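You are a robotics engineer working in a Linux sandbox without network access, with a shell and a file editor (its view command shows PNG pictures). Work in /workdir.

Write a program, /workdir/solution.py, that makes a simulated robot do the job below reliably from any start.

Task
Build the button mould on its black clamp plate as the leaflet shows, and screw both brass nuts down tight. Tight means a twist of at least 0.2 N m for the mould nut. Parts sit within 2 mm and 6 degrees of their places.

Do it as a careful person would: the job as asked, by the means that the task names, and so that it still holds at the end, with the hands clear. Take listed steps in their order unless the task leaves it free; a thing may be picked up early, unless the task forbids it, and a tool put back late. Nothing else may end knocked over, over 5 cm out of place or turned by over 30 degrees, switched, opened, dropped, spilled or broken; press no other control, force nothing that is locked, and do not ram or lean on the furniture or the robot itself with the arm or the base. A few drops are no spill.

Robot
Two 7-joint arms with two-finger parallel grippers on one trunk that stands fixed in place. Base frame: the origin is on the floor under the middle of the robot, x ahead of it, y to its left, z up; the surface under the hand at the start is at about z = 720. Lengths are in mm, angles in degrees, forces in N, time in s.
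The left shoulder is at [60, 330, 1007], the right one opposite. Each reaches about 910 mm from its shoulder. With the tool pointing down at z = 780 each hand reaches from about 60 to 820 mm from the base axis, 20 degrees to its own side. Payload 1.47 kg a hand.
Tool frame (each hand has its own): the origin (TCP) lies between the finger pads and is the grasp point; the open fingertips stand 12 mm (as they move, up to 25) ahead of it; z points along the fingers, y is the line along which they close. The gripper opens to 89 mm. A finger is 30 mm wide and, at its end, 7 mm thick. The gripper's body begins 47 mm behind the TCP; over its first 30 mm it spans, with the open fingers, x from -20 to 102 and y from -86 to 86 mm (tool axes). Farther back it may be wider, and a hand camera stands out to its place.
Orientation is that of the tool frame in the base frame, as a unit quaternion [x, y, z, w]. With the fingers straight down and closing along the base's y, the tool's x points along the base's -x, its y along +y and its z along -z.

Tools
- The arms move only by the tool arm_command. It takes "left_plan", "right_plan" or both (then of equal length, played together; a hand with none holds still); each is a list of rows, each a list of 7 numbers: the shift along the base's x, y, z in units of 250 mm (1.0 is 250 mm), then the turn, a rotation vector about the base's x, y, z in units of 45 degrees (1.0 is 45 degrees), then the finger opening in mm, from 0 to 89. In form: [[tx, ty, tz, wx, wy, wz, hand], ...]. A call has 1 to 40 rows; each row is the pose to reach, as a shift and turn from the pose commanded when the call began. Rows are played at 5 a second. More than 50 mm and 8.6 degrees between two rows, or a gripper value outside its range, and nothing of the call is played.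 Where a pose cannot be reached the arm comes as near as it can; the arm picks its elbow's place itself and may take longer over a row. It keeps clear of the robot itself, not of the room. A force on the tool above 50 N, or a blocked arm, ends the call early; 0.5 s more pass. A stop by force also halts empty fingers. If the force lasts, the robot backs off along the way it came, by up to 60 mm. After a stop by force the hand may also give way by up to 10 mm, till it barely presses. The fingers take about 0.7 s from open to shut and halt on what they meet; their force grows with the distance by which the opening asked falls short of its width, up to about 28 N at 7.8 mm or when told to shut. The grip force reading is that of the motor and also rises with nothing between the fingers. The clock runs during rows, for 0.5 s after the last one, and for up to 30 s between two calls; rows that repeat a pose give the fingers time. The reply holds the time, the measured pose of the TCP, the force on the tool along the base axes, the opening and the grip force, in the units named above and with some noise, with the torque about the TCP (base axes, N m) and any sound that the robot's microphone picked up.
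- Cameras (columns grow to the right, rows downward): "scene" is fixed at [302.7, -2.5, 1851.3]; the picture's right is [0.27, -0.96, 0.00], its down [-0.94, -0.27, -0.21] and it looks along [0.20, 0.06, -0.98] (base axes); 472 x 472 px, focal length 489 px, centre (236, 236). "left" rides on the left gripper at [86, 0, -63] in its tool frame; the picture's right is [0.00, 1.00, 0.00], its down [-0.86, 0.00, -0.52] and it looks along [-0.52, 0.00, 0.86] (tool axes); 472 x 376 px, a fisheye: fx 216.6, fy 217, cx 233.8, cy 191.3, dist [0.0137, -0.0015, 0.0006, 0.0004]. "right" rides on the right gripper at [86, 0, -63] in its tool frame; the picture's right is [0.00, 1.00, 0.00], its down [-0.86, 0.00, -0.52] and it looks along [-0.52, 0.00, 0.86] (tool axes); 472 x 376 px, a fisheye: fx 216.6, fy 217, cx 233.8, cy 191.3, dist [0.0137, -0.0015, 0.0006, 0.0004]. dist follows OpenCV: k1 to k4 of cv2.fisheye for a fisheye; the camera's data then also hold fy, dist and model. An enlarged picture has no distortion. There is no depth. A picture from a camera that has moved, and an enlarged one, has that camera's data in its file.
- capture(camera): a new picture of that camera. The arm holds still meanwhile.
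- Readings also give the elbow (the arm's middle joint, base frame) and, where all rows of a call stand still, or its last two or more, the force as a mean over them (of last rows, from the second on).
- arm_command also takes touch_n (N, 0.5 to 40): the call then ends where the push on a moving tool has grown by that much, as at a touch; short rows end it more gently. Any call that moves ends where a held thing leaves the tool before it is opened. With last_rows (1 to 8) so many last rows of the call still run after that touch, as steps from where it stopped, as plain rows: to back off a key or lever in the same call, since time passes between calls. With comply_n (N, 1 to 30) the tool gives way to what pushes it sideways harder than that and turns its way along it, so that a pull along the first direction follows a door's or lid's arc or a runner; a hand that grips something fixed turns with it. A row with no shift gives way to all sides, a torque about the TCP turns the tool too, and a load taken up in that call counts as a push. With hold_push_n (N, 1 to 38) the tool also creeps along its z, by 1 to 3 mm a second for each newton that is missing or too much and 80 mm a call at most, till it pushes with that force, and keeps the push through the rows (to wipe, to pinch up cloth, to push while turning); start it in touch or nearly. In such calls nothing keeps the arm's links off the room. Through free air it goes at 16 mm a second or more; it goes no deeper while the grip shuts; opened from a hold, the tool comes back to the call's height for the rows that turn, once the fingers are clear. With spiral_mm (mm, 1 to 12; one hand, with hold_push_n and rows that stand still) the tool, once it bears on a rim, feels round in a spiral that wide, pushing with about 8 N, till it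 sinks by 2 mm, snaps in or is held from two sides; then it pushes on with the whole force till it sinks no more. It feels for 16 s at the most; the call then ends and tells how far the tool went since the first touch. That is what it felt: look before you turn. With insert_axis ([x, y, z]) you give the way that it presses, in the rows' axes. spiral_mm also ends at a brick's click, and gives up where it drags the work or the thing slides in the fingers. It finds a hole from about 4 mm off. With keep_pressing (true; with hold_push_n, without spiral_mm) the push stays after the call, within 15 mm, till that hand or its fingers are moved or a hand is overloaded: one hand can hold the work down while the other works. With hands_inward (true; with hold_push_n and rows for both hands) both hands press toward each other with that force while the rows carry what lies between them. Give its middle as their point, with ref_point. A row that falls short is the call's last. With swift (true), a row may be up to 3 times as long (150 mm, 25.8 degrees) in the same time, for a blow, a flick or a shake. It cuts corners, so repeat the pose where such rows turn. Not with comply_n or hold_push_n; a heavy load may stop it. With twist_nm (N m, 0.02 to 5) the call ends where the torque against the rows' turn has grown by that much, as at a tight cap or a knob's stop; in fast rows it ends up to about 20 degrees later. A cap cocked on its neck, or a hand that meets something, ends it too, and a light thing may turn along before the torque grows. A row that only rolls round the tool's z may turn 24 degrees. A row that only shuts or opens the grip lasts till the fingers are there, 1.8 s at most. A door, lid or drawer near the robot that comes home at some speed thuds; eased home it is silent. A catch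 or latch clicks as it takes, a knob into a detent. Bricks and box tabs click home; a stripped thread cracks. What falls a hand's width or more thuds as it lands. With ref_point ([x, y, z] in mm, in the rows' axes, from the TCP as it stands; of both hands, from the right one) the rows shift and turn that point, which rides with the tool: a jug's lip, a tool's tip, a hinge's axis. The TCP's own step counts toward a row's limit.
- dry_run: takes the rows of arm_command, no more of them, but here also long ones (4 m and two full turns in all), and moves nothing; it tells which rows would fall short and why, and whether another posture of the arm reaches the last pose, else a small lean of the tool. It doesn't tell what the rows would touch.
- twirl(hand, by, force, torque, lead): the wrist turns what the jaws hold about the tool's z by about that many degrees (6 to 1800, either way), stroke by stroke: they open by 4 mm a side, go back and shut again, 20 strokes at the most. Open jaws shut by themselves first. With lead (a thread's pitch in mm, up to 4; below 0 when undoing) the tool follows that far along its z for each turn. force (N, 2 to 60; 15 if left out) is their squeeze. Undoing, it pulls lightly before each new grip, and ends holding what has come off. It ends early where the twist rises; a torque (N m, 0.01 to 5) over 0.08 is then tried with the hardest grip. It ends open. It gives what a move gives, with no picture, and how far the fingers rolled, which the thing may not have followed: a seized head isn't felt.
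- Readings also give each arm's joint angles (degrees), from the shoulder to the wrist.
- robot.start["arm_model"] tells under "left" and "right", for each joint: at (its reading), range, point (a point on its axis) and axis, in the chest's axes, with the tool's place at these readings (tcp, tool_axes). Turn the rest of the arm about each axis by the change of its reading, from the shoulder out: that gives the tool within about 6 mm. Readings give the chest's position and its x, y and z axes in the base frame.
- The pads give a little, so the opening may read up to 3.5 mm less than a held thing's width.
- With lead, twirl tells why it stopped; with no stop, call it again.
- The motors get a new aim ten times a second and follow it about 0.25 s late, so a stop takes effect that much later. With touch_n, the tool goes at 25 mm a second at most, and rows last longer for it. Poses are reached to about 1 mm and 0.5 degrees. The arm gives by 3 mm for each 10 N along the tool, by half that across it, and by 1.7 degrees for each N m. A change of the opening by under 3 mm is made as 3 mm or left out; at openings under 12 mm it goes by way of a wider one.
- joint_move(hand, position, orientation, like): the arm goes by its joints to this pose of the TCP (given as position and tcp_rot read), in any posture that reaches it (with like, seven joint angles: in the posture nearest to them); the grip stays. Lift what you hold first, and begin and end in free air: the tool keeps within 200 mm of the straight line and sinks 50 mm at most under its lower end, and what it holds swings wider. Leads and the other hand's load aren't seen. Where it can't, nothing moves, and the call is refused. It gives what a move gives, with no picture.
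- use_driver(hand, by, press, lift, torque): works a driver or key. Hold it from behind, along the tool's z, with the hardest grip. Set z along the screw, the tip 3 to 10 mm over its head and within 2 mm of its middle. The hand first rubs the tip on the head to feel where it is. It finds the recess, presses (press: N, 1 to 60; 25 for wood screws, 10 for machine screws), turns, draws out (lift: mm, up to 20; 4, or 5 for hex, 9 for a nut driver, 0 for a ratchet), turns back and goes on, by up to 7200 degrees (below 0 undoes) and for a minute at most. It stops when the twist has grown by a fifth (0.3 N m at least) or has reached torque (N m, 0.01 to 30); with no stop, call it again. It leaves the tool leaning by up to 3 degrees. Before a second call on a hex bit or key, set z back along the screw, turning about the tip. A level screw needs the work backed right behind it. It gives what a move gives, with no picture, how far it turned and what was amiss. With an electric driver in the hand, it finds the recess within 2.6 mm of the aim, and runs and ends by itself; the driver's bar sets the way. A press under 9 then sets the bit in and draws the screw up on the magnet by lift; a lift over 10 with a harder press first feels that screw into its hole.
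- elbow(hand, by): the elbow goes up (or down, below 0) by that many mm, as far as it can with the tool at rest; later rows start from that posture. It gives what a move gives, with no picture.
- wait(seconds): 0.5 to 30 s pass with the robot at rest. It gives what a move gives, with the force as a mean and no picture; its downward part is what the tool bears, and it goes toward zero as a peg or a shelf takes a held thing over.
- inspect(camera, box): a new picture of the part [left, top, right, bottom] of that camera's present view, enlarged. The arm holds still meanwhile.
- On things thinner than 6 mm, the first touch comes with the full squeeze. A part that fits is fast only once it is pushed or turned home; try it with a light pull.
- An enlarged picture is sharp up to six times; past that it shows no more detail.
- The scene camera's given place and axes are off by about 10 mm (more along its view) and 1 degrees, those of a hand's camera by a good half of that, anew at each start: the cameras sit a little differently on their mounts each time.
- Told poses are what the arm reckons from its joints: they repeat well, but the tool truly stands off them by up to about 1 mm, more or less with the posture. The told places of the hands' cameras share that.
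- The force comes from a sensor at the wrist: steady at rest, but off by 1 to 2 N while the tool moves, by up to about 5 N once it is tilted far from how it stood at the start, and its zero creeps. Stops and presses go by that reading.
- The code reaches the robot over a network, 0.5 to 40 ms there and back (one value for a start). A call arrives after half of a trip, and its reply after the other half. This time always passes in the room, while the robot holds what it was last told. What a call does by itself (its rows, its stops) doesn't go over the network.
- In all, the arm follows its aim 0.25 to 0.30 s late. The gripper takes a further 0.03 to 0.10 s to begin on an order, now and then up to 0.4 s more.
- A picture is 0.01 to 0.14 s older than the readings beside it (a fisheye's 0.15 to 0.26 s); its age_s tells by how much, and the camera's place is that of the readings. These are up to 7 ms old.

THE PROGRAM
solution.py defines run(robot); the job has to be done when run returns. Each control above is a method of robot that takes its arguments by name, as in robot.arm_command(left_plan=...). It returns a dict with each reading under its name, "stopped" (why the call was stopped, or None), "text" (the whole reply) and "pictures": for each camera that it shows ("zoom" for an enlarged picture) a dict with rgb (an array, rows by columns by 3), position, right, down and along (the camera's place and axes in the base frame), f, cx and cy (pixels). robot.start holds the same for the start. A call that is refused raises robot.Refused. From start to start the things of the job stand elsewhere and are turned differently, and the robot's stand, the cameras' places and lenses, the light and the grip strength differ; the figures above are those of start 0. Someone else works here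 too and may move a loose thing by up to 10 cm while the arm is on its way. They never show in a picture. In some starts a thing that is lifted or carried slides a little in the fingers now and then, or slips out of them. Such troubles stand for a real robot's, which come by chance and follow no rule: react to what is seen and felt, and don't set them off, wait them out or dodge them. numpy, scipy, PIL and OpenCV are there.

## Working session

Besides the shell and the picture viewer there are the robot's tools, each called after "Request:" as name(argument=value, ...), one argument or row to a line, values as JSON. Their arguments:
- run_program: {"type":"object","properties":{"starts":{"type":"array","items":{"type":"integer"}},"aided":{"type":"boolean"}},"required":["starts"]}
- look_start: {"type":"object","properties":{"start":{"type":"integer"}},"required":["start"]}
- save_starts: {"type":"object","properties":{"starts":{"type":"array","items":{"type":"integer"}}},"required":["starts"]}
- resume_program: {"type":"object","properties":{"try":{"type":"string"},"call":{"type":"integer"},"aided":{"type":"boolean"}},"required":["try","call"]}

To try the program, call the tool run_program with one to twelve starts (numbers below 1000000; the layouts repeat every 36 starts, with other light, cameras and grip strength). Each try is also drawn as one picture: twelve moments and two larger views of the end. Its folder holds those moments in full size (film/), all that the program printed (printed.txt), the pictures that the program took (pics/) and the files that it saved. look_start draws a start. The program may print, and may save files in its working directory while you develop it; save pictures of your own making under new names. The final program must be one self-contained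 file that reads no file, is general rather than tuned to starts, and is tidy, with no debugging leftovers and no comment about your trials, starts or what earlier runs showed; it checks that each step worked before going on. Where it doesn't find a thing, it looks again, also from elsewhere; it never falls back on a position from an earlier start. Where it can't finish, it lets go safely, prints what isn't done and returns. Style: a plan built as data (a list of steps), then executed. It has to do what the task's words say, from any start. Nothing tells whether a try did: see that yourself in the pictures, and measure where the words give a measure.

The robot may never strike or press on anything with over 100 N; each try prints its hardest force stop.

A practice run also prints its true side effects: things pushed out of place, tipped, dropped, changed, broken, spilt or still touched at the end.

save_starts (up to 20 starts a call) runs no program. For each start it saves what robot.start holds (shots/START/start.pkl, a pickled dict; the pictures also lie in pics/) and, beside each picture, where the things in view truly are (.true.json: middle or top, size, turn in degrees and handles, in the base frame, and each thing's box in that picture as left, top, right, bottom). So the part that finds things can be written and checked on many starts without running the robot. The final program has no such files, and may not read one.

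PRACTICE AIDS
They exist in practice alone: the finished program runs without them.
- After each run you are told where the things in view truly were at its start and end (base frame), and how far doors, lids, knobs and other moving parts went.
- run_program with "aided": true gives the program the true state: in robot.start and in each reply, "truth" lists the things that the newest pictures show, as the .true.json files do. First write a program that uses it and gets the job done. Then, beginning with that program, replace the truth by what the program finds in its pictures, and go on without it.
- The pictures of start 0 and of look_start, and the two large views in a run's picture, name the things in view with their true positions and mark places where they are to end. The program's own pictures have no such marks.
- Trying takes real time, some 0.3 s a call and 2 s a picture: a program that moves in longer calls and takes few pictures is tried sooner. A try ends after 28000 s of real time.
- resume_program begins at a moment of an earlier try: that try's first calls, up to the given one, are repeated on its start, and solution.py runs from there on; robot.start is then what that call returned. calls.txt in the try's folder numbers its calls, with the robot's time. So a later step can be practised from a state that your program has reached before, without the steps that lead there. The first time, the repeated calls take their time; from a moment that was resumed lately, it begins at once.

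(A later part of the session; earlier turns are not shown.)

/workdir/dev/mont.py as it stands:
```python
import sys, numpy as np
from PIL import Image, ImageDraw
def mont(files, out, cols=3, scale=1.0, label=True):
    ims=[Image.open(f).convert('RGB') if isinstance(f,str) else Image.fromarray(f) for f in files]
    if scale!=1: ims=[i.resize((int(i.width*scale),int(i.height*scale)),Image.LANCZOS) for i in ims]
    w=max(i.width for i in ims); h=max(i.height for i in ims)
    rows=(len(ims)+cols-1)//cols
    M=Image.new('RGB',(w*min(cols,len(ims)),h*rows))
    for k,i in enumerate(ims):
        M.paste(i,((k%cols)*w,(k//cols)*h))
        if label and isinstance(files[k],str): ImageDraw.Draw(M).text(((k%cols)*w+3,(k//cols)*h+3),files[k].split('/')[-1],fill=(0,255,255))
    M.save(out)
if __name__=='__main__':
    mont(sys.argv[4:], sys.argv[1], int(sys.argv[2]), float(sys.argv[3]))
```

Request:
run_program(
  starts=[6,7,8,9,10,11],
  aided=true,
)

```text
start 6: the program ran to its end; ended at 712 s after 429 calls; force stops 0; side effects: none; picture: runs/024_start6/film.png
truly, at the start (base frame, mm): ejector plate middle [509.0, -3.0, 725.0], turned 76.0 degrees; retainer plate middle [513.0, 173.0, 725.0], turned -98.0 degrees; core plate middle [713.0, 147.0, 729.0], turned -70.0 degrees; cavity plate middle [518.0, -181.0, 731.0], turned -14.0 degrees; riser block middle [645.0, 272.0, 738.0], turned -64.0 degrees; ejector pin middle [835.0, -18.0, 754.0], turned -90.0 degrees; return spring middle [575.0, 289.0, 728.0], turned 95.0 degrees; core insert middle [620.0, -10.0, 730.0], turned 119.0 degrees; guide pillar middle [605.0, -115.0, 738.0], turned 178.0 degrees; riser block middle [882.0, 121.0, 738.0], turned -162.0 degrees; ejector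 pin middle [835.0, -66.0, 754.0], turned -90.0 degrees; return spring middle [701.0, 35.0, 728.0], turned 162.0 degrees; core insert middle [637.0, -187.0, 730.0], turned -82.0 degrees; guide pillar middle [541.0, -335.0, 738.0], turned 136.0 degrees; sprue bush middle [598.0, -350.0, 737.0], turned -126.0 degrees; locating ring middle [743.0, -310.0, 725.0], turned 68.0 degrees
truly, at the end (base frame, mm): ejector plate middle [711.0, -99.0, 739.0], turned 90.0 degrees; retainer plate middle [710.0, -99.0, 749.0], turned -90.0 degrees; core plate middle [713.0, 147.0, 729.0], turned -70.0 degrees; cavity plate middle [518.0, -181.0, 731.0], turned -14.0 degrees; riser block middle [710.0, -37.0, 752.0], turned -90.0 degrees; ejector pin middle [710.0, -116.0, 770.0], turned -71.0 degrees; return spring middle [710.0, -137.0, 762.0], turned 106.0 degrees; core insert middle [620.0, -10.0, 730.0], turned 119.0 degrees; guide pillar middle [605.0, -115.0, 738.0], turned 178.0 degrees; riser block middle [710.0, -163.0, 752.0], turned -90.0 degrees; ejector pin middle [710.0, -83.0, 770.0], turned -90.0 degrees; return spring middle [710.0, -61.0, 762.0], turned -137.0 degrees; core insert middle [637.0, -187.0, 730.0], turned -82.0 degrees; guide pillar middle [541.0, -335.0, 738.0], turned 136.0 degrees; sprue bush middle [598.0, -350.0, 737.0], turned -126.0 degrees; locating ring middle [743.0, -310.0, 725.0], turned 68.0 degrees
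Trouble with the ejector pin: the right hand did not get there (stopped in row 3 (right hand): the held thing left the tool; the commanded pose is now the measured one).
Trouble with the return spring: the right hand did not get there (stopped in row 4 (right hand): the held thing left the tool; the commanded pose is now the measured one).
Trouble with the riser block: the riser block is not home.
Trouble with the core plate: the left hand did not get there (out of reach).
Trouble with the core plate: the left hand did not get there (out of reach).
Trouble with the core plate: the left hand did not get there (out of reach).
Trouble with the core plate: the left hand did not get there (out of reach).
Trouble with the core plate: the left hand did not get there (out of reach).
Trouble with the core plate: the left hand did not get there (out of reach).
Trouble with the core plate: the left hand did not get there (out of reach).
Trouble with the core plate: the left hand did not get there (out of reach).
Trouble with the core plate: the left hand did not get there (out of reach).
Giving up: the core plate could not be fitted.
The hands are not parked: the left hand did not get there (out of reach).
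Not done: the core plate at (0, 0, 50) on the clamp plate.
Not done: the core insert at (17, 0, 60) on the clamp plate.
Not done: the core insert at (-17, 0, 60) on the clamp plate.
Not done: the guide pillar at (49, 16, 54) on the clamp plate.
Not done: the guide pillar at (-49, -16, 54) on the clamp plate.
Not done: the cavity plate at (0, 0, 68) on the clamp plate.
Not done: the sprue bush at (0, 0, 68) on the clamp plate.
Not done: the locating ring at (0, 0, 90) on the clamp plate.
Not done: the mould nut at (63, 0, 90) on the clamp plate.
Not done: the mould nut at (-63, 0, 90) on the clamp plate.

start 7: the program ran to its end; ended at 1237 s after 572 calls; force stops 0; side effects: none; picture: runs/024_start7/film.png
truly, at the start (base frame, mm): ejector plate middle [625.0, 293.0, 725.0], turned 142.0 degrees; retainer plate middle [446.0, 361.0, 725.0], turned 102.0 degrees; core plate middle [515.0, 183.0, 729.0], turned -98.0 degrees; cavity plate middle [594.0, -214.0, 731.0], turned 100.0 degrees; riser block middle [356.0, 162.0, 738.0], turned -26.0 degrees; ejector pin middle [735.0, 82.0, 754.0], turned -90.0 degrees; return spring middle [747.0, 320.0, 728.0], turned 64.0 degrees; core insert middle [692.0, 53.0, 730.0], turned 55.0 degrees; guide pillar middle [687.0, -101.0, 738.0], turned -172.0 degrees; riser block middle [671.0, 166.0, 738.0], turned 93.0 degrees; ejector pin middle [735.0, 34.0, 754.0], turned -90.0 degrees; return spring middle [410.0, 253.0, 728.0], turned -62.0 degrees; core insert middle [702.0, -297.0, 730.0], turned 105.0 degrees; guide pillar middle [734.0, 142.0, 738.0], turned -101.0 degrees; sprue bush middle [612.0, 152.0, 737.0], turned -91.0 degrees; locating ring middle [374.0, -285.0, 725.0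], turned -124.0 degrees
truly, at the end (base frame, mm): ejector plate middle [610.0, 0.0, 739.0], turned 90.0 degrees; retainer plate middle [610.0, 0.0, 749.0], turned 90.0 degrees; core plate middle [610.0, 1.0, 779.0], turned -90.0 degrees; cavity plate middle [610.0, 1.0, 799.0], turned 90.0 degrees; riser block middle [610.0, 63.0, 752.0], turned -90.0 degrees; ejector pin middle [610.0, 17.0, 770.0], turned -75.0 degrees; core insert middle [611.0, -17.0, 790.0], turned -20.0 degrees; guide pillar middle [594.0, 49.0, 792.0], turned -142.0 degrees; riser block middle [610.0, -63.0, 752.0], turned 90.0 degrees; ejector pin middle [611.0, -17.0, 770.0], turned -120.0 degrees; return spring middle [610.0, 38.0, 762.0], turned -32.0 degrees; core insert middle [610.0, 18.0, 790.0], turned 165.0 degrees; guide pillar middle [626.0, -48.0, 792.0], turned -41.0 degrees; sprue bush middle [611.0, 1.0, 805.0], turned -106.0 degrees; locating ring middle [611.0, 1.0, 815.0], turned -109.0 degrees; mould nut middle [610.0, -63.0, 816.0], turned 151.0 degrees
Trouble with the ejector plate: the ejector plate has moved.
The mould is built and both nuts are tight.

start 8: the program ran to its end; ended at 1358 s after 639 calls; force stops 0; side effects: none; picture: runs/024_start8/film.png
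truly, at the start (base frame, mm): ejector plate middle [397.0, 195.0, 725.0], turned 53.0 degrees; retainer plate middle [446.0, 481.0, 725.0], turned -149.0 degrees; core plate middle [649.0, 463.0, 729.0], turned 37.0 degrees; cavity plate middle [605.0, -164.0, 731.0], turned 72.0 degrees; riser block middle [721.0, 244.0, 738.0], turned 117.0 degrees; ejector pin middle [735.0, 182.0, 754.0], turned -90.0 degrees; return spring middle [511.0, -179.0, 728.0], turned -50.0 degrees; core insert middle [528.0, -129.0, 730.0], turned -3.0 degrees; guide pillar middle [688.0, 107.0, 738.0], turned -67.0 degrees; riser block middle [692.0, 338.0, 738.0], turned -162.0 degrees; return spring middle [518.0, 86.0, 728.0], turned -99.0 degrees; core insert middle [798.0, -160.0, 730.0], turned -154.0 degrees; guide pillar middle [692.0, -101.0, 738.0], turned -71.0 degrees; sprue bush middle [695.0, -27.0, 737.0], turned 47.0 degrees; locating ring middle [727.0, -254.0, 725.0], turned -169.0 degrees; mould nut middle [680.0, 147.0, 727.0], turned 100.0 degrees
truly, at the end (base frame, mm): ejector plate middle [610.0, 100.0, 739.0], turned 90.0 degrees; retainer plate middle [610.0, 100.0, 749.0], turned 90.0 degrees; core plate middle [610.0, 100.0, 779.0], turned -90.0 degrees; cavity plate middle [610.0, 101.0, 799.0], turned 90.0 degrees; riser block middle [610.0, 38.0, 752.0], turned 90.0 degrees; return spring middle [610.0, 138.0, 762.0], turned -95.0 degrees; core insert middle [610.0, 116.0, 790.0], turned -18.0 degrees; guide pillar middle [626.0, 51.0, 792.0], turned -7.0 degrees; riser block middle [610.0, 163.0, 752.0], turned 90.0 degrees; return spring middle [611.0, 62.0, 762.0], turned -70.0 degrees; core insert middle [611.0, 83.0, 790.0], turned -77.0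 degrees; guide pillar middle [594.0, 149.0, 792.0], turned -56.0 degrees; sprue bush middle [610.0, 101.0, 805.0], turned 92.0 degrees; locating ring middle [611.0, 101.0, 815.0], turned -124.0 degrees; mould nut middle [610.0, 163.0, 816.0], turned 54.0 degrees; mould nut middle [610.0, 37.0, 816.0], turned 18.0 degrees
Trouble with the ejector plate: the right hand did not get there (stopped in row 12 (right hand): the held thing left the tool; the commanded pose is now the measured one).
Trouble with the core plate: the left hand did not get there (stopped in row 5 (left hand): the held thing left the tool; the commanded pose is now the measured one).
Trouble with the mould nut: the left hand did not get there (stopped in row 3 (left hand): the held thing left the tool; the commanded pose is now the measured one).
The mould is built and both nuts are tight.

start 9: the program ran to its end; ended at 1370 s after 635 calls; force stops 0; side effects: none; picture: runs/024_start9/film.png
truly, at the start (base frame, mm): ejector plate middle [752.0, 382.0, 725.0], turned 166.0 degrees; retainer plate middle [433.0, 271.0, 725.0], turned -162.0 degrees; core plate middle [585.0, 348.0, 729.0], turned -47.0 degrees; cavity plate middle [595.0, -347.0, 731.0], turned 127.0 degrees; riser block middle [419.0, 169.0, 738.0], turned 174.0 degrees; ejector pin middle [735.0, 132.0, 754.0], turned -90.0 degrees; return spring middle [556.0, 247.0, 728.0], turned 178.0 degrees; core insert middle [715.0, 208.0, 730.0], turned -54.0 degrees; guide pillar middle [663.0, -200.0, 738.0], turned 110.0 degrees; riser block middle [648.0, 490.0, 738.0], turned -119.0 degrees; ejector pin middle [735.0, 84.0, 754.0], turned -90.0 degrees; return spring middle [595.0, 224.0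, 728.0], turned 31.0 degrees; core insert middle [504.0, 171.0, 730.0], turned -93.0 degrees; guide pillar middle [700.0, -204.0, 738.0], turned 59.0 degrees; sprue bush middle [552.0, 187.0, 737.0], turned -35.0 degrees; locating ring middle [467.0, -113.0, 725.0], turned 153.0 degrees
truly, at the end (base frame, mm): ejector plate middle [610.0, 50.0, 739.0], turned 90.0 degrees; retainer plate middle [610.0, 50.0, 749.0], turned 90.0 degrees; core plate middle [610.0, 50.0, 779.0], turned -90.0 degrees; cavity plate middle [610.0, 50.0, 799.0], turned -90.0 degrees; riser block middle [610.0, 113.0, 752.0], turned -90.0 degrees; ejector pin middle [610.0, 67.0, 770.0], turned -75.0 degrees; return spring middle [610.0, 12.0, 762.0], turned 103.0 degrees; core insert middle [610.0, 32.0, 790.0], turned -148.0 degrees; guide pillar middle [594.0, 99.0, 792.0], turned 125.0 degrees; riser block middle [610.0, -13.0, 752.0], turned 90.0 degrees; ejector pin middle [610.0, 33.0, 770.0], turned -141.0 degrees; return spring middle [610.0, 88.0, 762.0], turned -44.0 degrees; core insert middle [611.0, 67.0, 790.0], turned -77.0 degrees; guide pillar middle [626.0, 1.0, 792.0], turned 89.0 degrees; sprue bush middle [610.0, 50.0, 805.0], turned -50.0 degrees; locating ring middle [611.0, 49.0, 815.0], turned 168.0 degrees
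Trouble with the core insert: the core insert does not go in.
The mould is built and both nuts are tight.

start 10: the program ran to its end; ended at 1436 s after 644 calls; force stops 0; side effects: none; picture: runs/024_start10/film.png
truly, at the start (base frame, mm): ejector plate middle [494.0, -26.0, 725.0], turned 105.0 degrees; retainer plate middle [439.0, 439.0, 725.0], turned 12.0 degrees; core plate middle [515.0, 224.0, 729.0], turned 87.0 degrees; cavity plate middle [566.0, -264.0, 731.0], turned 6.0 degrees; riser block middle [676.0, 195.0, 738.0], turned 164.0 degrees; ejector pin middle [735.0, 132.0, 754.0], turned -90.0 degrees; return spring middle [719.0, 251.0, 728.0], turned 175.0 degrees; core insert middle [442.0, 200.0, 730.0], turned 144.0 degrees; guide pillar middle [611.0, -153.0, 738.0], turned -113.0 degrees; riser block middle [629.0, 418.0, 738.0], turned 116.0 degrees; ejector pin middle [735.0, 84.0, 754.0], turned -90.0 degrees; return spring middle [770.0, 226.0, 728.0], turned -118.0 degrees; core insert middle [413.0, 70.0, 730.0], turned -158.0 degrees; guide pillar middle [609.0, 281.0, 738.0], turned 50.0 degrees; sprue bush middle [687.0, -197.0, 737.0], turned 111.0 degrees; locating ring middle [599.0, -86.0, 725.0], turned -105.0 degrees
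truly, at the end (base frame, mm): ejector plate middle [610.0, 50.0, 739.0], turned 90.0 degrees; retainer plate middle [610.0, 50.0, 749.0], turned -89.0 degrees; core plate middle [610.0, 51.0, 779.0], turned -90.0 degrees; cavity plate middle [610.0, 51.0, 799.0], turned 90.0 degrees; riser block middle [609.0, 113.0, 752.0], turned 90.0 degrees; core insert middle [610.0, 67.0, 790.0], turned 99.0 degrees; guide pillar middle [594.0, 100.0, 792.0], turned -98.0 degrees; riser block middle [610.0, -13.0, 752.0], turned 90.0 degrees; core insert middle [610.0, 34.0, 790.0], turned -120.0 degrees; guide pillar middle [626.0, 2.0, 792.0], turned 96.0 degrees; sprue bush middle [610.0, 50.0, 805.0], turned 126.0 degrees; locating ring middle [611.0, 50.0, 815.0], turned -61.0 degrees; mould nut middle [610.0, -13.0, 816.0], turned 168.0 degrees; mould nut middle [610.0, 113.0, 816.0], turned -122.0 degrees
Trouble with the core plate: the core plate has moved.
Trouble with the core insert: the core insert does not go in.
The mould is built and both nuts are tight.

start 11: the program ran to its end; ended at 1581 s after 726 calls; force stops 0; side effects: none; picture: runs/024_start11/film.png
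truly, at the start (base frame, mm): ejector plate middle [412.0, -11.0, 725.0], turned 137.0 degrees; retainer plate middle [412.0, 155.0, 725.0], turned 175.0 degrees; core plate middle [698.0, 278.0, 729.0], turned 68.0 degrees; cavity plate middle [410.0, -269.0, 731.0], turned -100.0 degrees; riser block middle [685.0, 104.0, 738.0], turned -31.0 degrees; ejector pin middle [735.0, -18.0, 754.0], turned -90.0 degrees; return spring middle [502.0, 91.0, 728.0], turned 167.0 degrees; core insert middle [566.0, -346.0, 730.0], turned 78.0 degrees; guide pillar middle [523.0, -424.0, 738.0], turned 19.0 degrees; riser block middle [487.0, 269.0, 738.0], turned -23.0 degrees; ejector pin middle [735.0, -66.0, 754.0], turned -90.0 degrees; return spring middle [512.0, -174.0, 728.0], turned -63.0 degrees; core insert middle [508.0, -297.0, 730.0], turned -29.0 degrees; guide pillar middle [702.0, -364.0, 738.0], turned -38.0 degrees; sprue bush middle [655.0, -267.0, 737.0], turned 114.0 degrees; locating ring middle [791.0, -326.0, 725.0], turned -164.0 degrees
truly, at the end (base frame, mm): ejector plate middle [610.0, -100.0, 739.0], turned 90.0 degrees; retainer plate middle [610.0, -100.0, 749.0], turned -90.0 degrees; core plate middle [610.0, -100.0, 779.0], turned -90.0 degrees; cavity plate middle [610.0, -99.0, 799.0], turned -90.0 degrees; riser block middle [610.0, -37.0, 752.0], turned -90.0 degrees; ejector pin middle [610.0, -117.0, 770.0], turned -121.0 degrees; return spring middle [610.0, -62.0, 762.0], turned 107.0 degrees; core insert middle [611.0, -83.0, 790.0], turned 164.0 degrees; guide pillar middle [626.0, -149.0, 792.0], turned 79.0 degrees; riser block middle [610.0, -163.0, 752.0], turned -90.0 degrees; ejector pin middle [610.0, -83.0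, 770.0], turned -77.0 degrees; return spring middle [610.0, -138.0, 762.0], turned -18.0 degrees; core insert middle [611.0, -117.0, 790.0], turned -96.0 degrees; guide pillar middle [594.0, -51.0, 792.0], turned -10.0 degrees; sprue bush middle [610.0, -99.0, 805.0], turned 145.0 degrees; locating ring middle [611.0, -99.0, 815.0], turned -134.0 degrees
Trouble with the ejector plate: the ejector plate has moved.
Trouble with the core insert: the core insert does not go in.
Trouble with the core insert: the core insert does not go in.
Trouble with the core insert: the core insert does not go in.
The mould is built and both nuts are tight.
```

```bash
cd /workdir; awk '/STEP riser/{p=1} p' runs/024_start6/log.txt | grep -v "close\|rated" | head -52 | cut -c1-175; grep -B17 -m1 "does not go in" runs/024_start9/log.txt | cut -c1-175
```

```text
[266 429] STEP riser block (63, 0, 14) left 7.1 [643.65 271.66 720.   -64.  ] lean 30 hold [-4.97  0.   50.5 ] yaw at seat -90
[269 437]   overhead [0.37 0.63 0.38] 1.0
[272 443]   hover [-0.63 -0.04 -0.12] 0.98
[274 447]   shut 53.9 [-0.18 -0.35  0.02 -0.03 -0.22 -0.05] [0.7 0.  0.2] [ 0.02  0.09 -0.03]
[275 447]   noted [ 0.14  0.62  0.    0.   -0.   -0.01] (0, 0, 0, 1.0) 53.9 truth [ 0.33  0.14 -0.2 ] tilt 0
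[278 451]   mould [ 0.93 -0.54  0.27] 0.92 at point [0.24 0.92]
[281 454]   in hand [-0.08 -0.01 -0.31  0.02 -0.08 -0.04] (0, 0, 0, 1.0) 53.9 truth [0.06 0.35 0.51] tilt 0
[284 472]     down [ 0.16 -0.41 -0.12] [ 0.9 -1.3  2.4] [-0.01  0.15 -0.06]
[285 472]   in hand [-0.28  0.01 -0.11  0.02  0.38 -0.04] (0, 0, 0, 1.0) 53.9 truth [0.42 0.19 0.21] tilt 0
[285 472]     lowered [ 0.46  0.24 -0.2   0.09  0.    0.02]
[290 477]   check 0 [ 0.32  0.1   0.06 -0.12 -0.03  0.34] 1.0
[290 477] checkpoint 7 real 457 cpu 72
[290 477] CHOICE inf inf 9.8
[290 477] SHIFT riser block left [880.64 120.22  17.68] lean 50 to [505.  30. -30.]
[292 482]   overhead [0.55 0.46 0.09] 1.0
[295 489]   hover [-0.12  0.19  0.08] 1.0
[297 493]   shut 53.9 [-0.07 -0.03 -0.4   0.13 -0.01  0.13] [-0.4 -0.4  1.1] [-0.02  0.1   0.02]
[298 493]   noted [ 0.2   0.36  0.   -0.    0.   -0.02] (0, 0, 0, 1.0) 53.9 truth [ 0.91 -0.65  0.  ] tilt 0
[302 503]   in hand [ 0.1   0.   -0.18 -0.01 -0.11  0.01] (0, 0, 0, 1.0) 53.9 truth [ 0.94 -0.5   0.47] tilt 0
[304 506]     set down [ 0.6  -0.08 -0.23] [0.7 0.1 0.5]
[306 509] STEP riser block (-63, 0, 14) right 3.6 [505.83  29.81 720.   -29.9 ] lean 10 hold [-3.81  0.   48.21] yaw at seat 90
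[309 519]   overhead [ 0.02 -0.19 -0.06] 1.0
[312 525]   hover [-0.68 -0.06 -0.05] 1.0
[314 528]   shut 53.9 [-0.01  0.27  0.01 -0.05 -0.   -0.09] [-0.2  0.1  0.3] [-0.02 -0.01  0.02]
[315 528]   noted [-0.19 -0.04  0.    0.   -0.    0.01] (0, 0, 0, 1.0) 53.9 truth [ 0.38 -0.77 -0.29] tilt 0
[318 535]   mould [ 0.31 -1.14 -0.35] 0.77 at point [0.75 0.31]
[321 538]   SLID [ 0.18 -0.06 -3.73  0.02 -0.32 -0.09] (0, 0, 0, 1.0) 53.9 truth [ 0.34  0.33 -0.56] tilt 0
[323 541]     down [ 0.54 -1.03 88.94] [ 0.1 -0.2 -1.5] [-0.09  0.01 -0.02]
[324 543]     push [ 0.04 -0.53 74.34] [-1.3 -2.5  3.3] [-0.16  0.1  -0.01]
[325 544]     down [ 0.14 -0.63 74.34] [ 0.2 -1.2  0.1] [-0.09  0.02 -0.01]
[326 557]     feel_round [-0.26 -2.63  1.04] [-0.8  0.   6.8] [-0.11  0.26 -0.02]
[327 557]   SLID [-1.34  0.   -0.42  0.    1.73 -0.03] (0, 0, 0, 0.99) 53.9 truth [0.88 0.75 0.16] tilt 2
[327 557]     lowered [-1.04 -0.78  0.83 -1.14 -1.5   0.05]
[329 561]     MISS [-1.78 -1.42  5.51 -0.    0.    0.  ] [0.1 0.2 0.2]
[333 564]   check 0 [ 0.42 -0.39  2.32 -0.16 -0.51  0.42] 0.96
[333 564] TROUBLE the riser block is not home
[338 568] stock 11 of 11 gone [] new []
[338 568] STEP riser block (-63, 0, 14) right 3.7 [ 710.12 -160.45  736.34   90.63] lean 10 hold [-3.81  0.   48.21] yaw at seat 90
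[340 572]   overhead [-1.51 -0.3  -0.18] 1.0
[343 578]   hover [-0.47  0.18 -0.02] 1.0
[345 582]   shut 53.9 [-0.46  0.04  0.12  0.12  0.04 -0.03] [ 0.2 -0.1  0.3] [-0.06 -0.01 -0.03]
[346 582]   noted [ 0.53  0.16 -0.   -0.    0.   -0.12] (0, 0, 0, 0.99) 53.9 truth [-0.06 -0.01 -2.53] tilt 0
[349 586]   mould [ 0.31 -0.89 -0.35] 0.83 at point [0.5  0.31]
[352 589]   in hand [-0.5   0.01 -0.36  0.    0.47 -0.02] (0, 0, 0, 1.0) 53.9 truth [-0.15  0.47 -2.52] tilt 1
[355 606]     down [0.64 0.17 2.16] [ 0.1 -0.1  0.7] [-0.02  0.01 -0.01]
[356 608]     push [0.64 0.07 2.16] [-1.2  0.1  7.3] [-0.01  0.12 -0.01]
[357 609]     down [0.54 0.07 2.16] [-0.1  0.1  0.7] [-0.02  0.    0.  ]
[358 626]     feel_round [-0.66 -0.23  2.26] [3.3 1.  4.7] [-0.05  0.13 -0.02]
[359 628]     down [-0.66 -0.33  2.26] [ 3.2  1.5 -0.1] [-0.01 -0.01  0.  ]
[360 644]     feel_round [-0.36 -0.53  1.86] [0.7 1.4 0.8] [-0.09  0.05 -0.02]
[361 644]   in hand [ 0.09 -0.01  0.64  0.03 -0.17 -0.14] (0, 0, 0, 1.0) 53.9 truth [-0.22 -0.29 -2.51] tilt 0
[361 644]     lowered [-0.28  0.67  2.52  0.36 -0.37  0.41]
[325 578]   mould [0.63 0.3  0.02] 0.88 at point [-0.29  0.63]
[328 582]   SLID [-2.07 -0.11 -1.82  0.   -0.1  -0.  ] (0, 0, -3, 0.71) 17.1 truth [-2.28  0.64 -2.55] tilt 1
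[330 586]     down [ 0.84 -0.97 21.85] [ 0.9 -0.4  1.2] [0.05 0.17 0.02]
[331 587]     push [ 1.74 -0.77 21.55] [0.1 0.4 8.6] [-0.01  0.18  0.02]
[332 591]     down [ 0.44 -1.27  1.85] [ 3.1 -2.5 -0.2] [-0.02  0.11  0.01]
[333 591]   SLID [ 5.74  0.18  4.36  0.01 -6.87  0.  ] (0, 7, 0, 0.93) 17.1 truth [-7.48 -0.42 -5.27] tilt 2
[333 591]     lowered [ 7.16  0.33  6.22  0.1  -7.03  0.03]
[336 594]   mould [0.58 0.45 0.06] 0.9 at point [-0.43  0.58]
[339 598]   SLID [ 2.16  0.17  1.4   0.   -0.31  0.01] (0, 0, 0, 0.62) 17.1 truth [-9.88  0.02 -5.78] tilt 5
[340 599]     MISS [ 0.55 -0.43 -2.91  0.18  0.48  0.12] [ 0.7 -0.1  3.7]
[342 602]     down [ 0.07  0.45 25.1 ] [ 0.8 -0.2  1. ] [0.   0.17 0.03]
[343 604]     push [ 0.67 -0.25 25.  ] [0.9 0.1 8.9] [0.   0.19 0.05]
[344 605]     down [ 0.37  0.25 25.1 ] [ 1.1 -0.3  1.1] [0.03 0.22 0.04]
[345 623]     feel_round [ 0.47 -2.35 25.  ] [1.  0.5 6.1] [-0.02  0.21  0.03]
[346 624]     down [ 0.47 -2.85 25.2 ] [1.2 0.  1. ] [0.   0.22 0.04]
[347 642]     feel_round [-1.23 -4.25 25.  ] [0.9 1.  5.6] [-0.08  0.18  0.05]
[348 643]     down [-1.23 -4.65 25.3 ] [1.  0.3 1.6] [-0.04  0.18  0.05]
[348 643] TROUBLE the core insert does not go in
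```

```bash
cd /workdir && awk '/STEP core plate/{p=1} p' runs/024_start6/log.txt | grep -v "close\|rated" | head -14 | cut -c1-175; n=$(awk '/STEP core plate/{p=1} p' runs/024_start6/log.txt | grep -m1 MISS | sed 's/^\[\([0-9]*\).*/\1/'); awk -v a=$((n-4)) -v b=$((n+3)) '$1==a && $2 ~ /arm_command|inspect|wait|joint/ {p=1} $1==b && $2 ~ /arm_command|inspect|wait|joint/{p=0} p' runs/024_start6/raw.txt | grep -vE "^right|^chest|force|moment|opening" | tr '\n' ' ' | sed 's/ \([0-9]*\) \(arm_command\|inspect\)/\n\1 \2/g' | cut -c1-420; python dev/mont.py /tmp/m.png 3 0.6 $(ls runs/024_start9/ov/03[12]*_{over,hover,note,hand}.jpg | tail -4 | sort)  runs/024_start9/ov/0333_hand.jpg runs/024_start9/ov/0339_hand.jpg
```

```text
[366 649] STEP core plate (0, 0, 50) left 16.1 [712.63 147.24 720.   -70.01] lean 30 hold [-22.97   0.    31.5 ] yaw at seat -90
[369 659]     MISS [-85.65  42.69 -88.83  12.11  -9.27 -26.04] [ 0.8 -0.1  0.1]
[370 659]     MISS [-85.75  42.72 -89.11  12.21  -9.33 -26.02] [0.9 0.  0. ]
[370 659] TROUBLE the left hand did not get there (out of reach)
[371 661]     MISS [ -6.07 -15.76   8.11  -1.51   0.66   5.35] [0.2 0.1 0.1]
[372 662]     MISS [ -6.67 -15.86   7.64  -1.44   0.64   4.78] [ 0.2 -0.2  0.2]
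[372 662] TROUBLE the left hand did not get there (out of reach)
[383 673]     MISS [-33.63   1.2   -9.11   1.04   0.63   0.02] [ 0.2 -0.1  0.1]
[384 673]     MISS [-24.81  -0.5   -5.71   1.17   0.98  -0.08] [-0.3 -0.2  0.7]
[384 673] TROUBLE the left hand did not get there (out of reach)
[385 676]     MISS [106.   184.8   29.65   1.15   0.74   0.04] [ 0.3 -0.4  0.2]
[386 676]     MISS [ 96.1  169.6   26.79   1.15   0.74   0.04] [ 0.1 -0.3  0.4]
[386 676] TROUBLE the left hand did not get there (out of reach)
[387 677]     MISS [122.6  119.8   33.37   1.61   0.87   0.1 ] [ 0.3 -0.3  0.7]
365 arm_command clock: 649.1 left_position: [459.8, 460.1, 980.1] left_tcp_rot: [0.988, 0.157, 0.002, -0.001] left_joint angles: [-44.7, 22.4, 36.8, 90.3, 165.9, -71.7, -167.6] left_elbow: [188.9, 414.0, 1261.9]
366 inspect 4.03 times; it has an f, cx and cy of its own
367 arm_command clock: 653.3 left_position: [459.8, 460.0, 980.1] left_tcp_rot: [0.988, 0.157, 0.002, -0.001] left_joint angles: [-44.7, 22.4, 36.8, 90.3, 165.9, -71.7, -167.6] left_elbow: [188.9, 414.0, 1261.9] 368 joint_move clock: 655.6 left_position: [459.7, 460.1, 980.0] left_tcp_rot: [0.988, 0.157, 0.002, -0.001] left_joint angles: [-44.8, 22.4, 36.8, 90.3, 165.9, -71.7, -167.6] left_elbow: [188.9, 414.0, 1261.
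369 arm_command clock: 658.6 left_position: [626.5, 259.1, 909.1] left_tcp_rot: [0.921, -0.347, 0.166, 0.064] left_joint angles: [-33.2, 81.9, 105.5, 77.3, 93.2, -86.3, -175.5] left_elbow: [329.0, 446.2, 1062.0] left hand out of reach, approached as far as the arm can: row 10 (row 10: joint 7 at its end (1 is at the shoulder); short by 31.0 mm and 7.0 degrees) left joints allow a turn about the tool's z of: [0.0, -36
370 arm_command clock: 659.3 left_position: [626.4, 259.3, 909.3] left_tcp_rot: [0.921, -0.347, 0.166, 0.063] left_joint angles: [-33.3, 81.9, 105.4, 77.4, 93.2, -86.3, -175.5] left_elbow: [329.0, 446.2, 1062.0] left hand out of reach, approached as far as the arm can: row 1 (row 1: joint 7 at its end (1 is at the shoulder); short by 33.0 mm and 8.0 degrees) left joints allow a turn about the tool's z of: [0.0, -360.
371 arm_command clock: 661.4 left_position: [642.2, 163.0, 967.1] left_tcp_rot: [0.989, -0.048, 0.136, 0.007] left_joint angles: [7.9, 69.2, 84.9, 23.6, 96.2, -92.9, -154.2] left_elbow: [325.7, 240.0, 1106.9] left hand out of reach, approached as far as the arm can: row 7 (row 7: joint 6 at its end (1 is at the shoulder); short by 19.0 mm and 6.0 degrees) left joints allow a turn about the tool's z of: [20.0, -330.0]ls: cannot access 'runs/024_start9/ov/03[12]*_over.jpg': No such file or directory
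```

View /tmp/m.png

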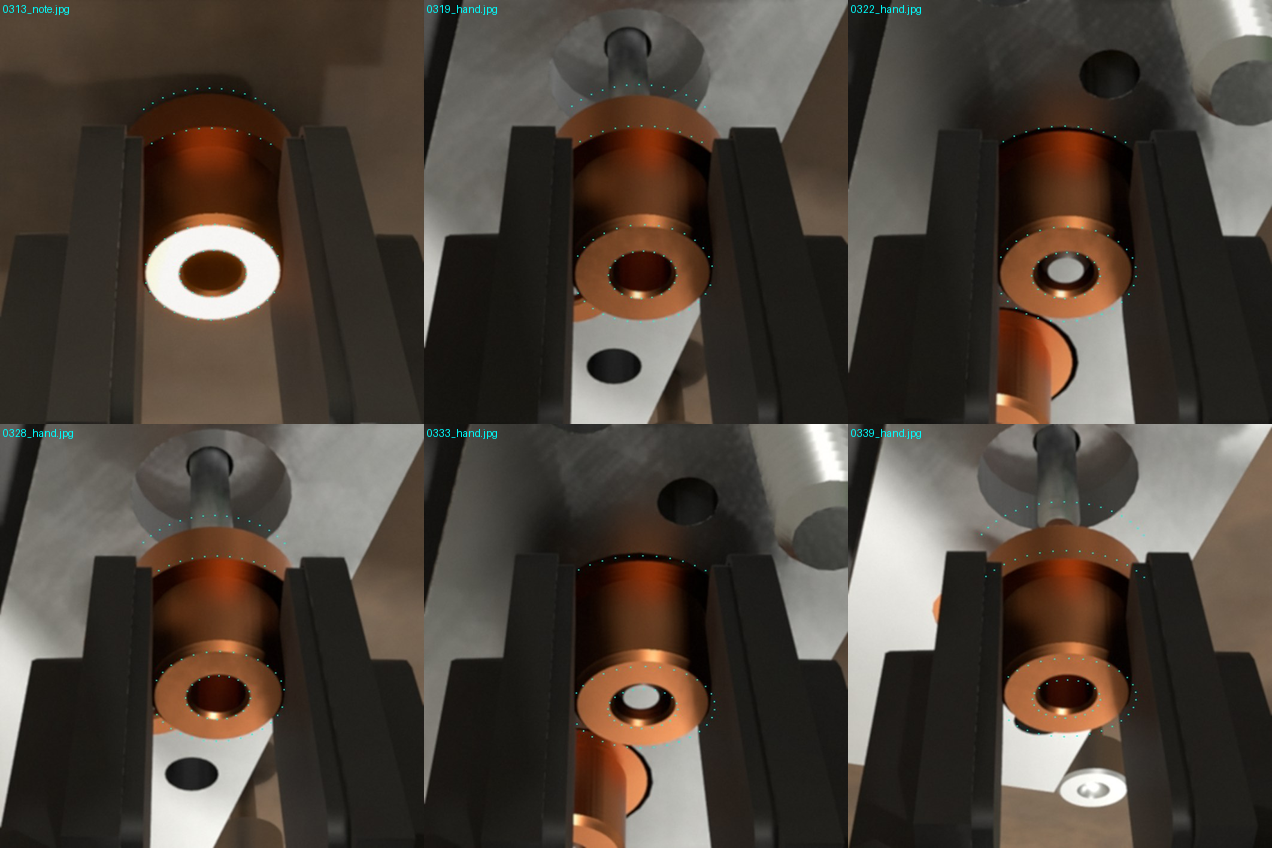

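```bash
cd /workdir && awk '/^[0-9]+ [a-z_]+ /{c=$1} /^left_position/{p=$0} /^left_joint angles/{ if (c>=290 && c<=309) print c, p, $0}' runs/024_start6/raw.txt | sed 's/left_//g' | cut -c1-130; echo; for r in runs/024_start{7,8,9,10,11}; do awk '/_joint angles/{gsub(/[][,]/," "); if($5>m3||-$5>m3)m3=($5>0?$5:-$5); if($7>m5||-$7>m5)m5=($7>0?$7:-$7); if(m6==""||$8<m6)m6=$8} END{print m3,m5,m6}' $r/raw.txt; done
```

```text
291 position: [884.1, 121.0, 875.2] joint angles: [39.7, 79.4, -57.2, 44.7, 28.7, 31.2, 39.2]
293 position: [859.5, 113.8, 875.7] joint angles: [47.5, 75.1, -57.4, 58.3, 29.4, 26.3, 37.5]
294 position: [859.1, 113.5, 791.6] joint angles: [45.2, 83.9, -56.2, 54.5, 29.1, 21.8, 42.8]
296 position: [858.8, 114.1, 769.5] joint angles: [44.3, 86.6, -56.2, 52.6, 28.9, 21.1, 44.6]
297 position: [858.8, 113.9, 769.8] joint angles: [44.3, 86.5, -56.2, 52.6, 28.9, 21.0, 44.6]
299 position: [858.8, 114.0, 784.0] joint angles: [45.6, 85.6, -57.9, 53.8, 32.6, 22.0, 41.7]
300 position: [484.5, 41.5, 891.6] joint angles: [56.2, 8.0, -18.1, 153.1, 9.4, -30.4, -0.9]
301 position: [485.1, 41.3, 779.6] joint angles: [49.4, 33.7, -12.9, 147.8, 2.7, -49.9, 9.2]
303 position: [485.0, 41.2, 775.2] joint angles: [49.3, 34.7, -12.7, 147.5, 2.7, -50.6, 9.4]
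304 position: [485.2, 41.3, 769.8] joint angles: [49.1, 36.2, -12.5, 146.9, 2.9, -51.8, 9.5]
305 position: [485.2, 41.3, 769.8] joint angles: [49.1, 36.2, -12.5, 146.9, 2.9, -51.8, 9.5]
306 position: [485.0, 41.5, 791.8] joint angles: [49.6, 31.1, -13.0, 148.8, 3.0, -48.7, 8.4]
307 position: [459.5, 460.5, 980.1] joint angles: [-44.7, 22.4, 36.7, 90.3, 166.1, -71.7, -167.7]
308 position: [459.6, 460.1, 979.9] joint angles: [-44.6, 22.4, 36.6, 90.3, 166.0, -71.7, -167.7]

59.0 44.3 7.5
89.2 47.1 -1.3
115.9 46.1 12.8
57.0 48.5 9.4
57.3 51.7 -1.7
```

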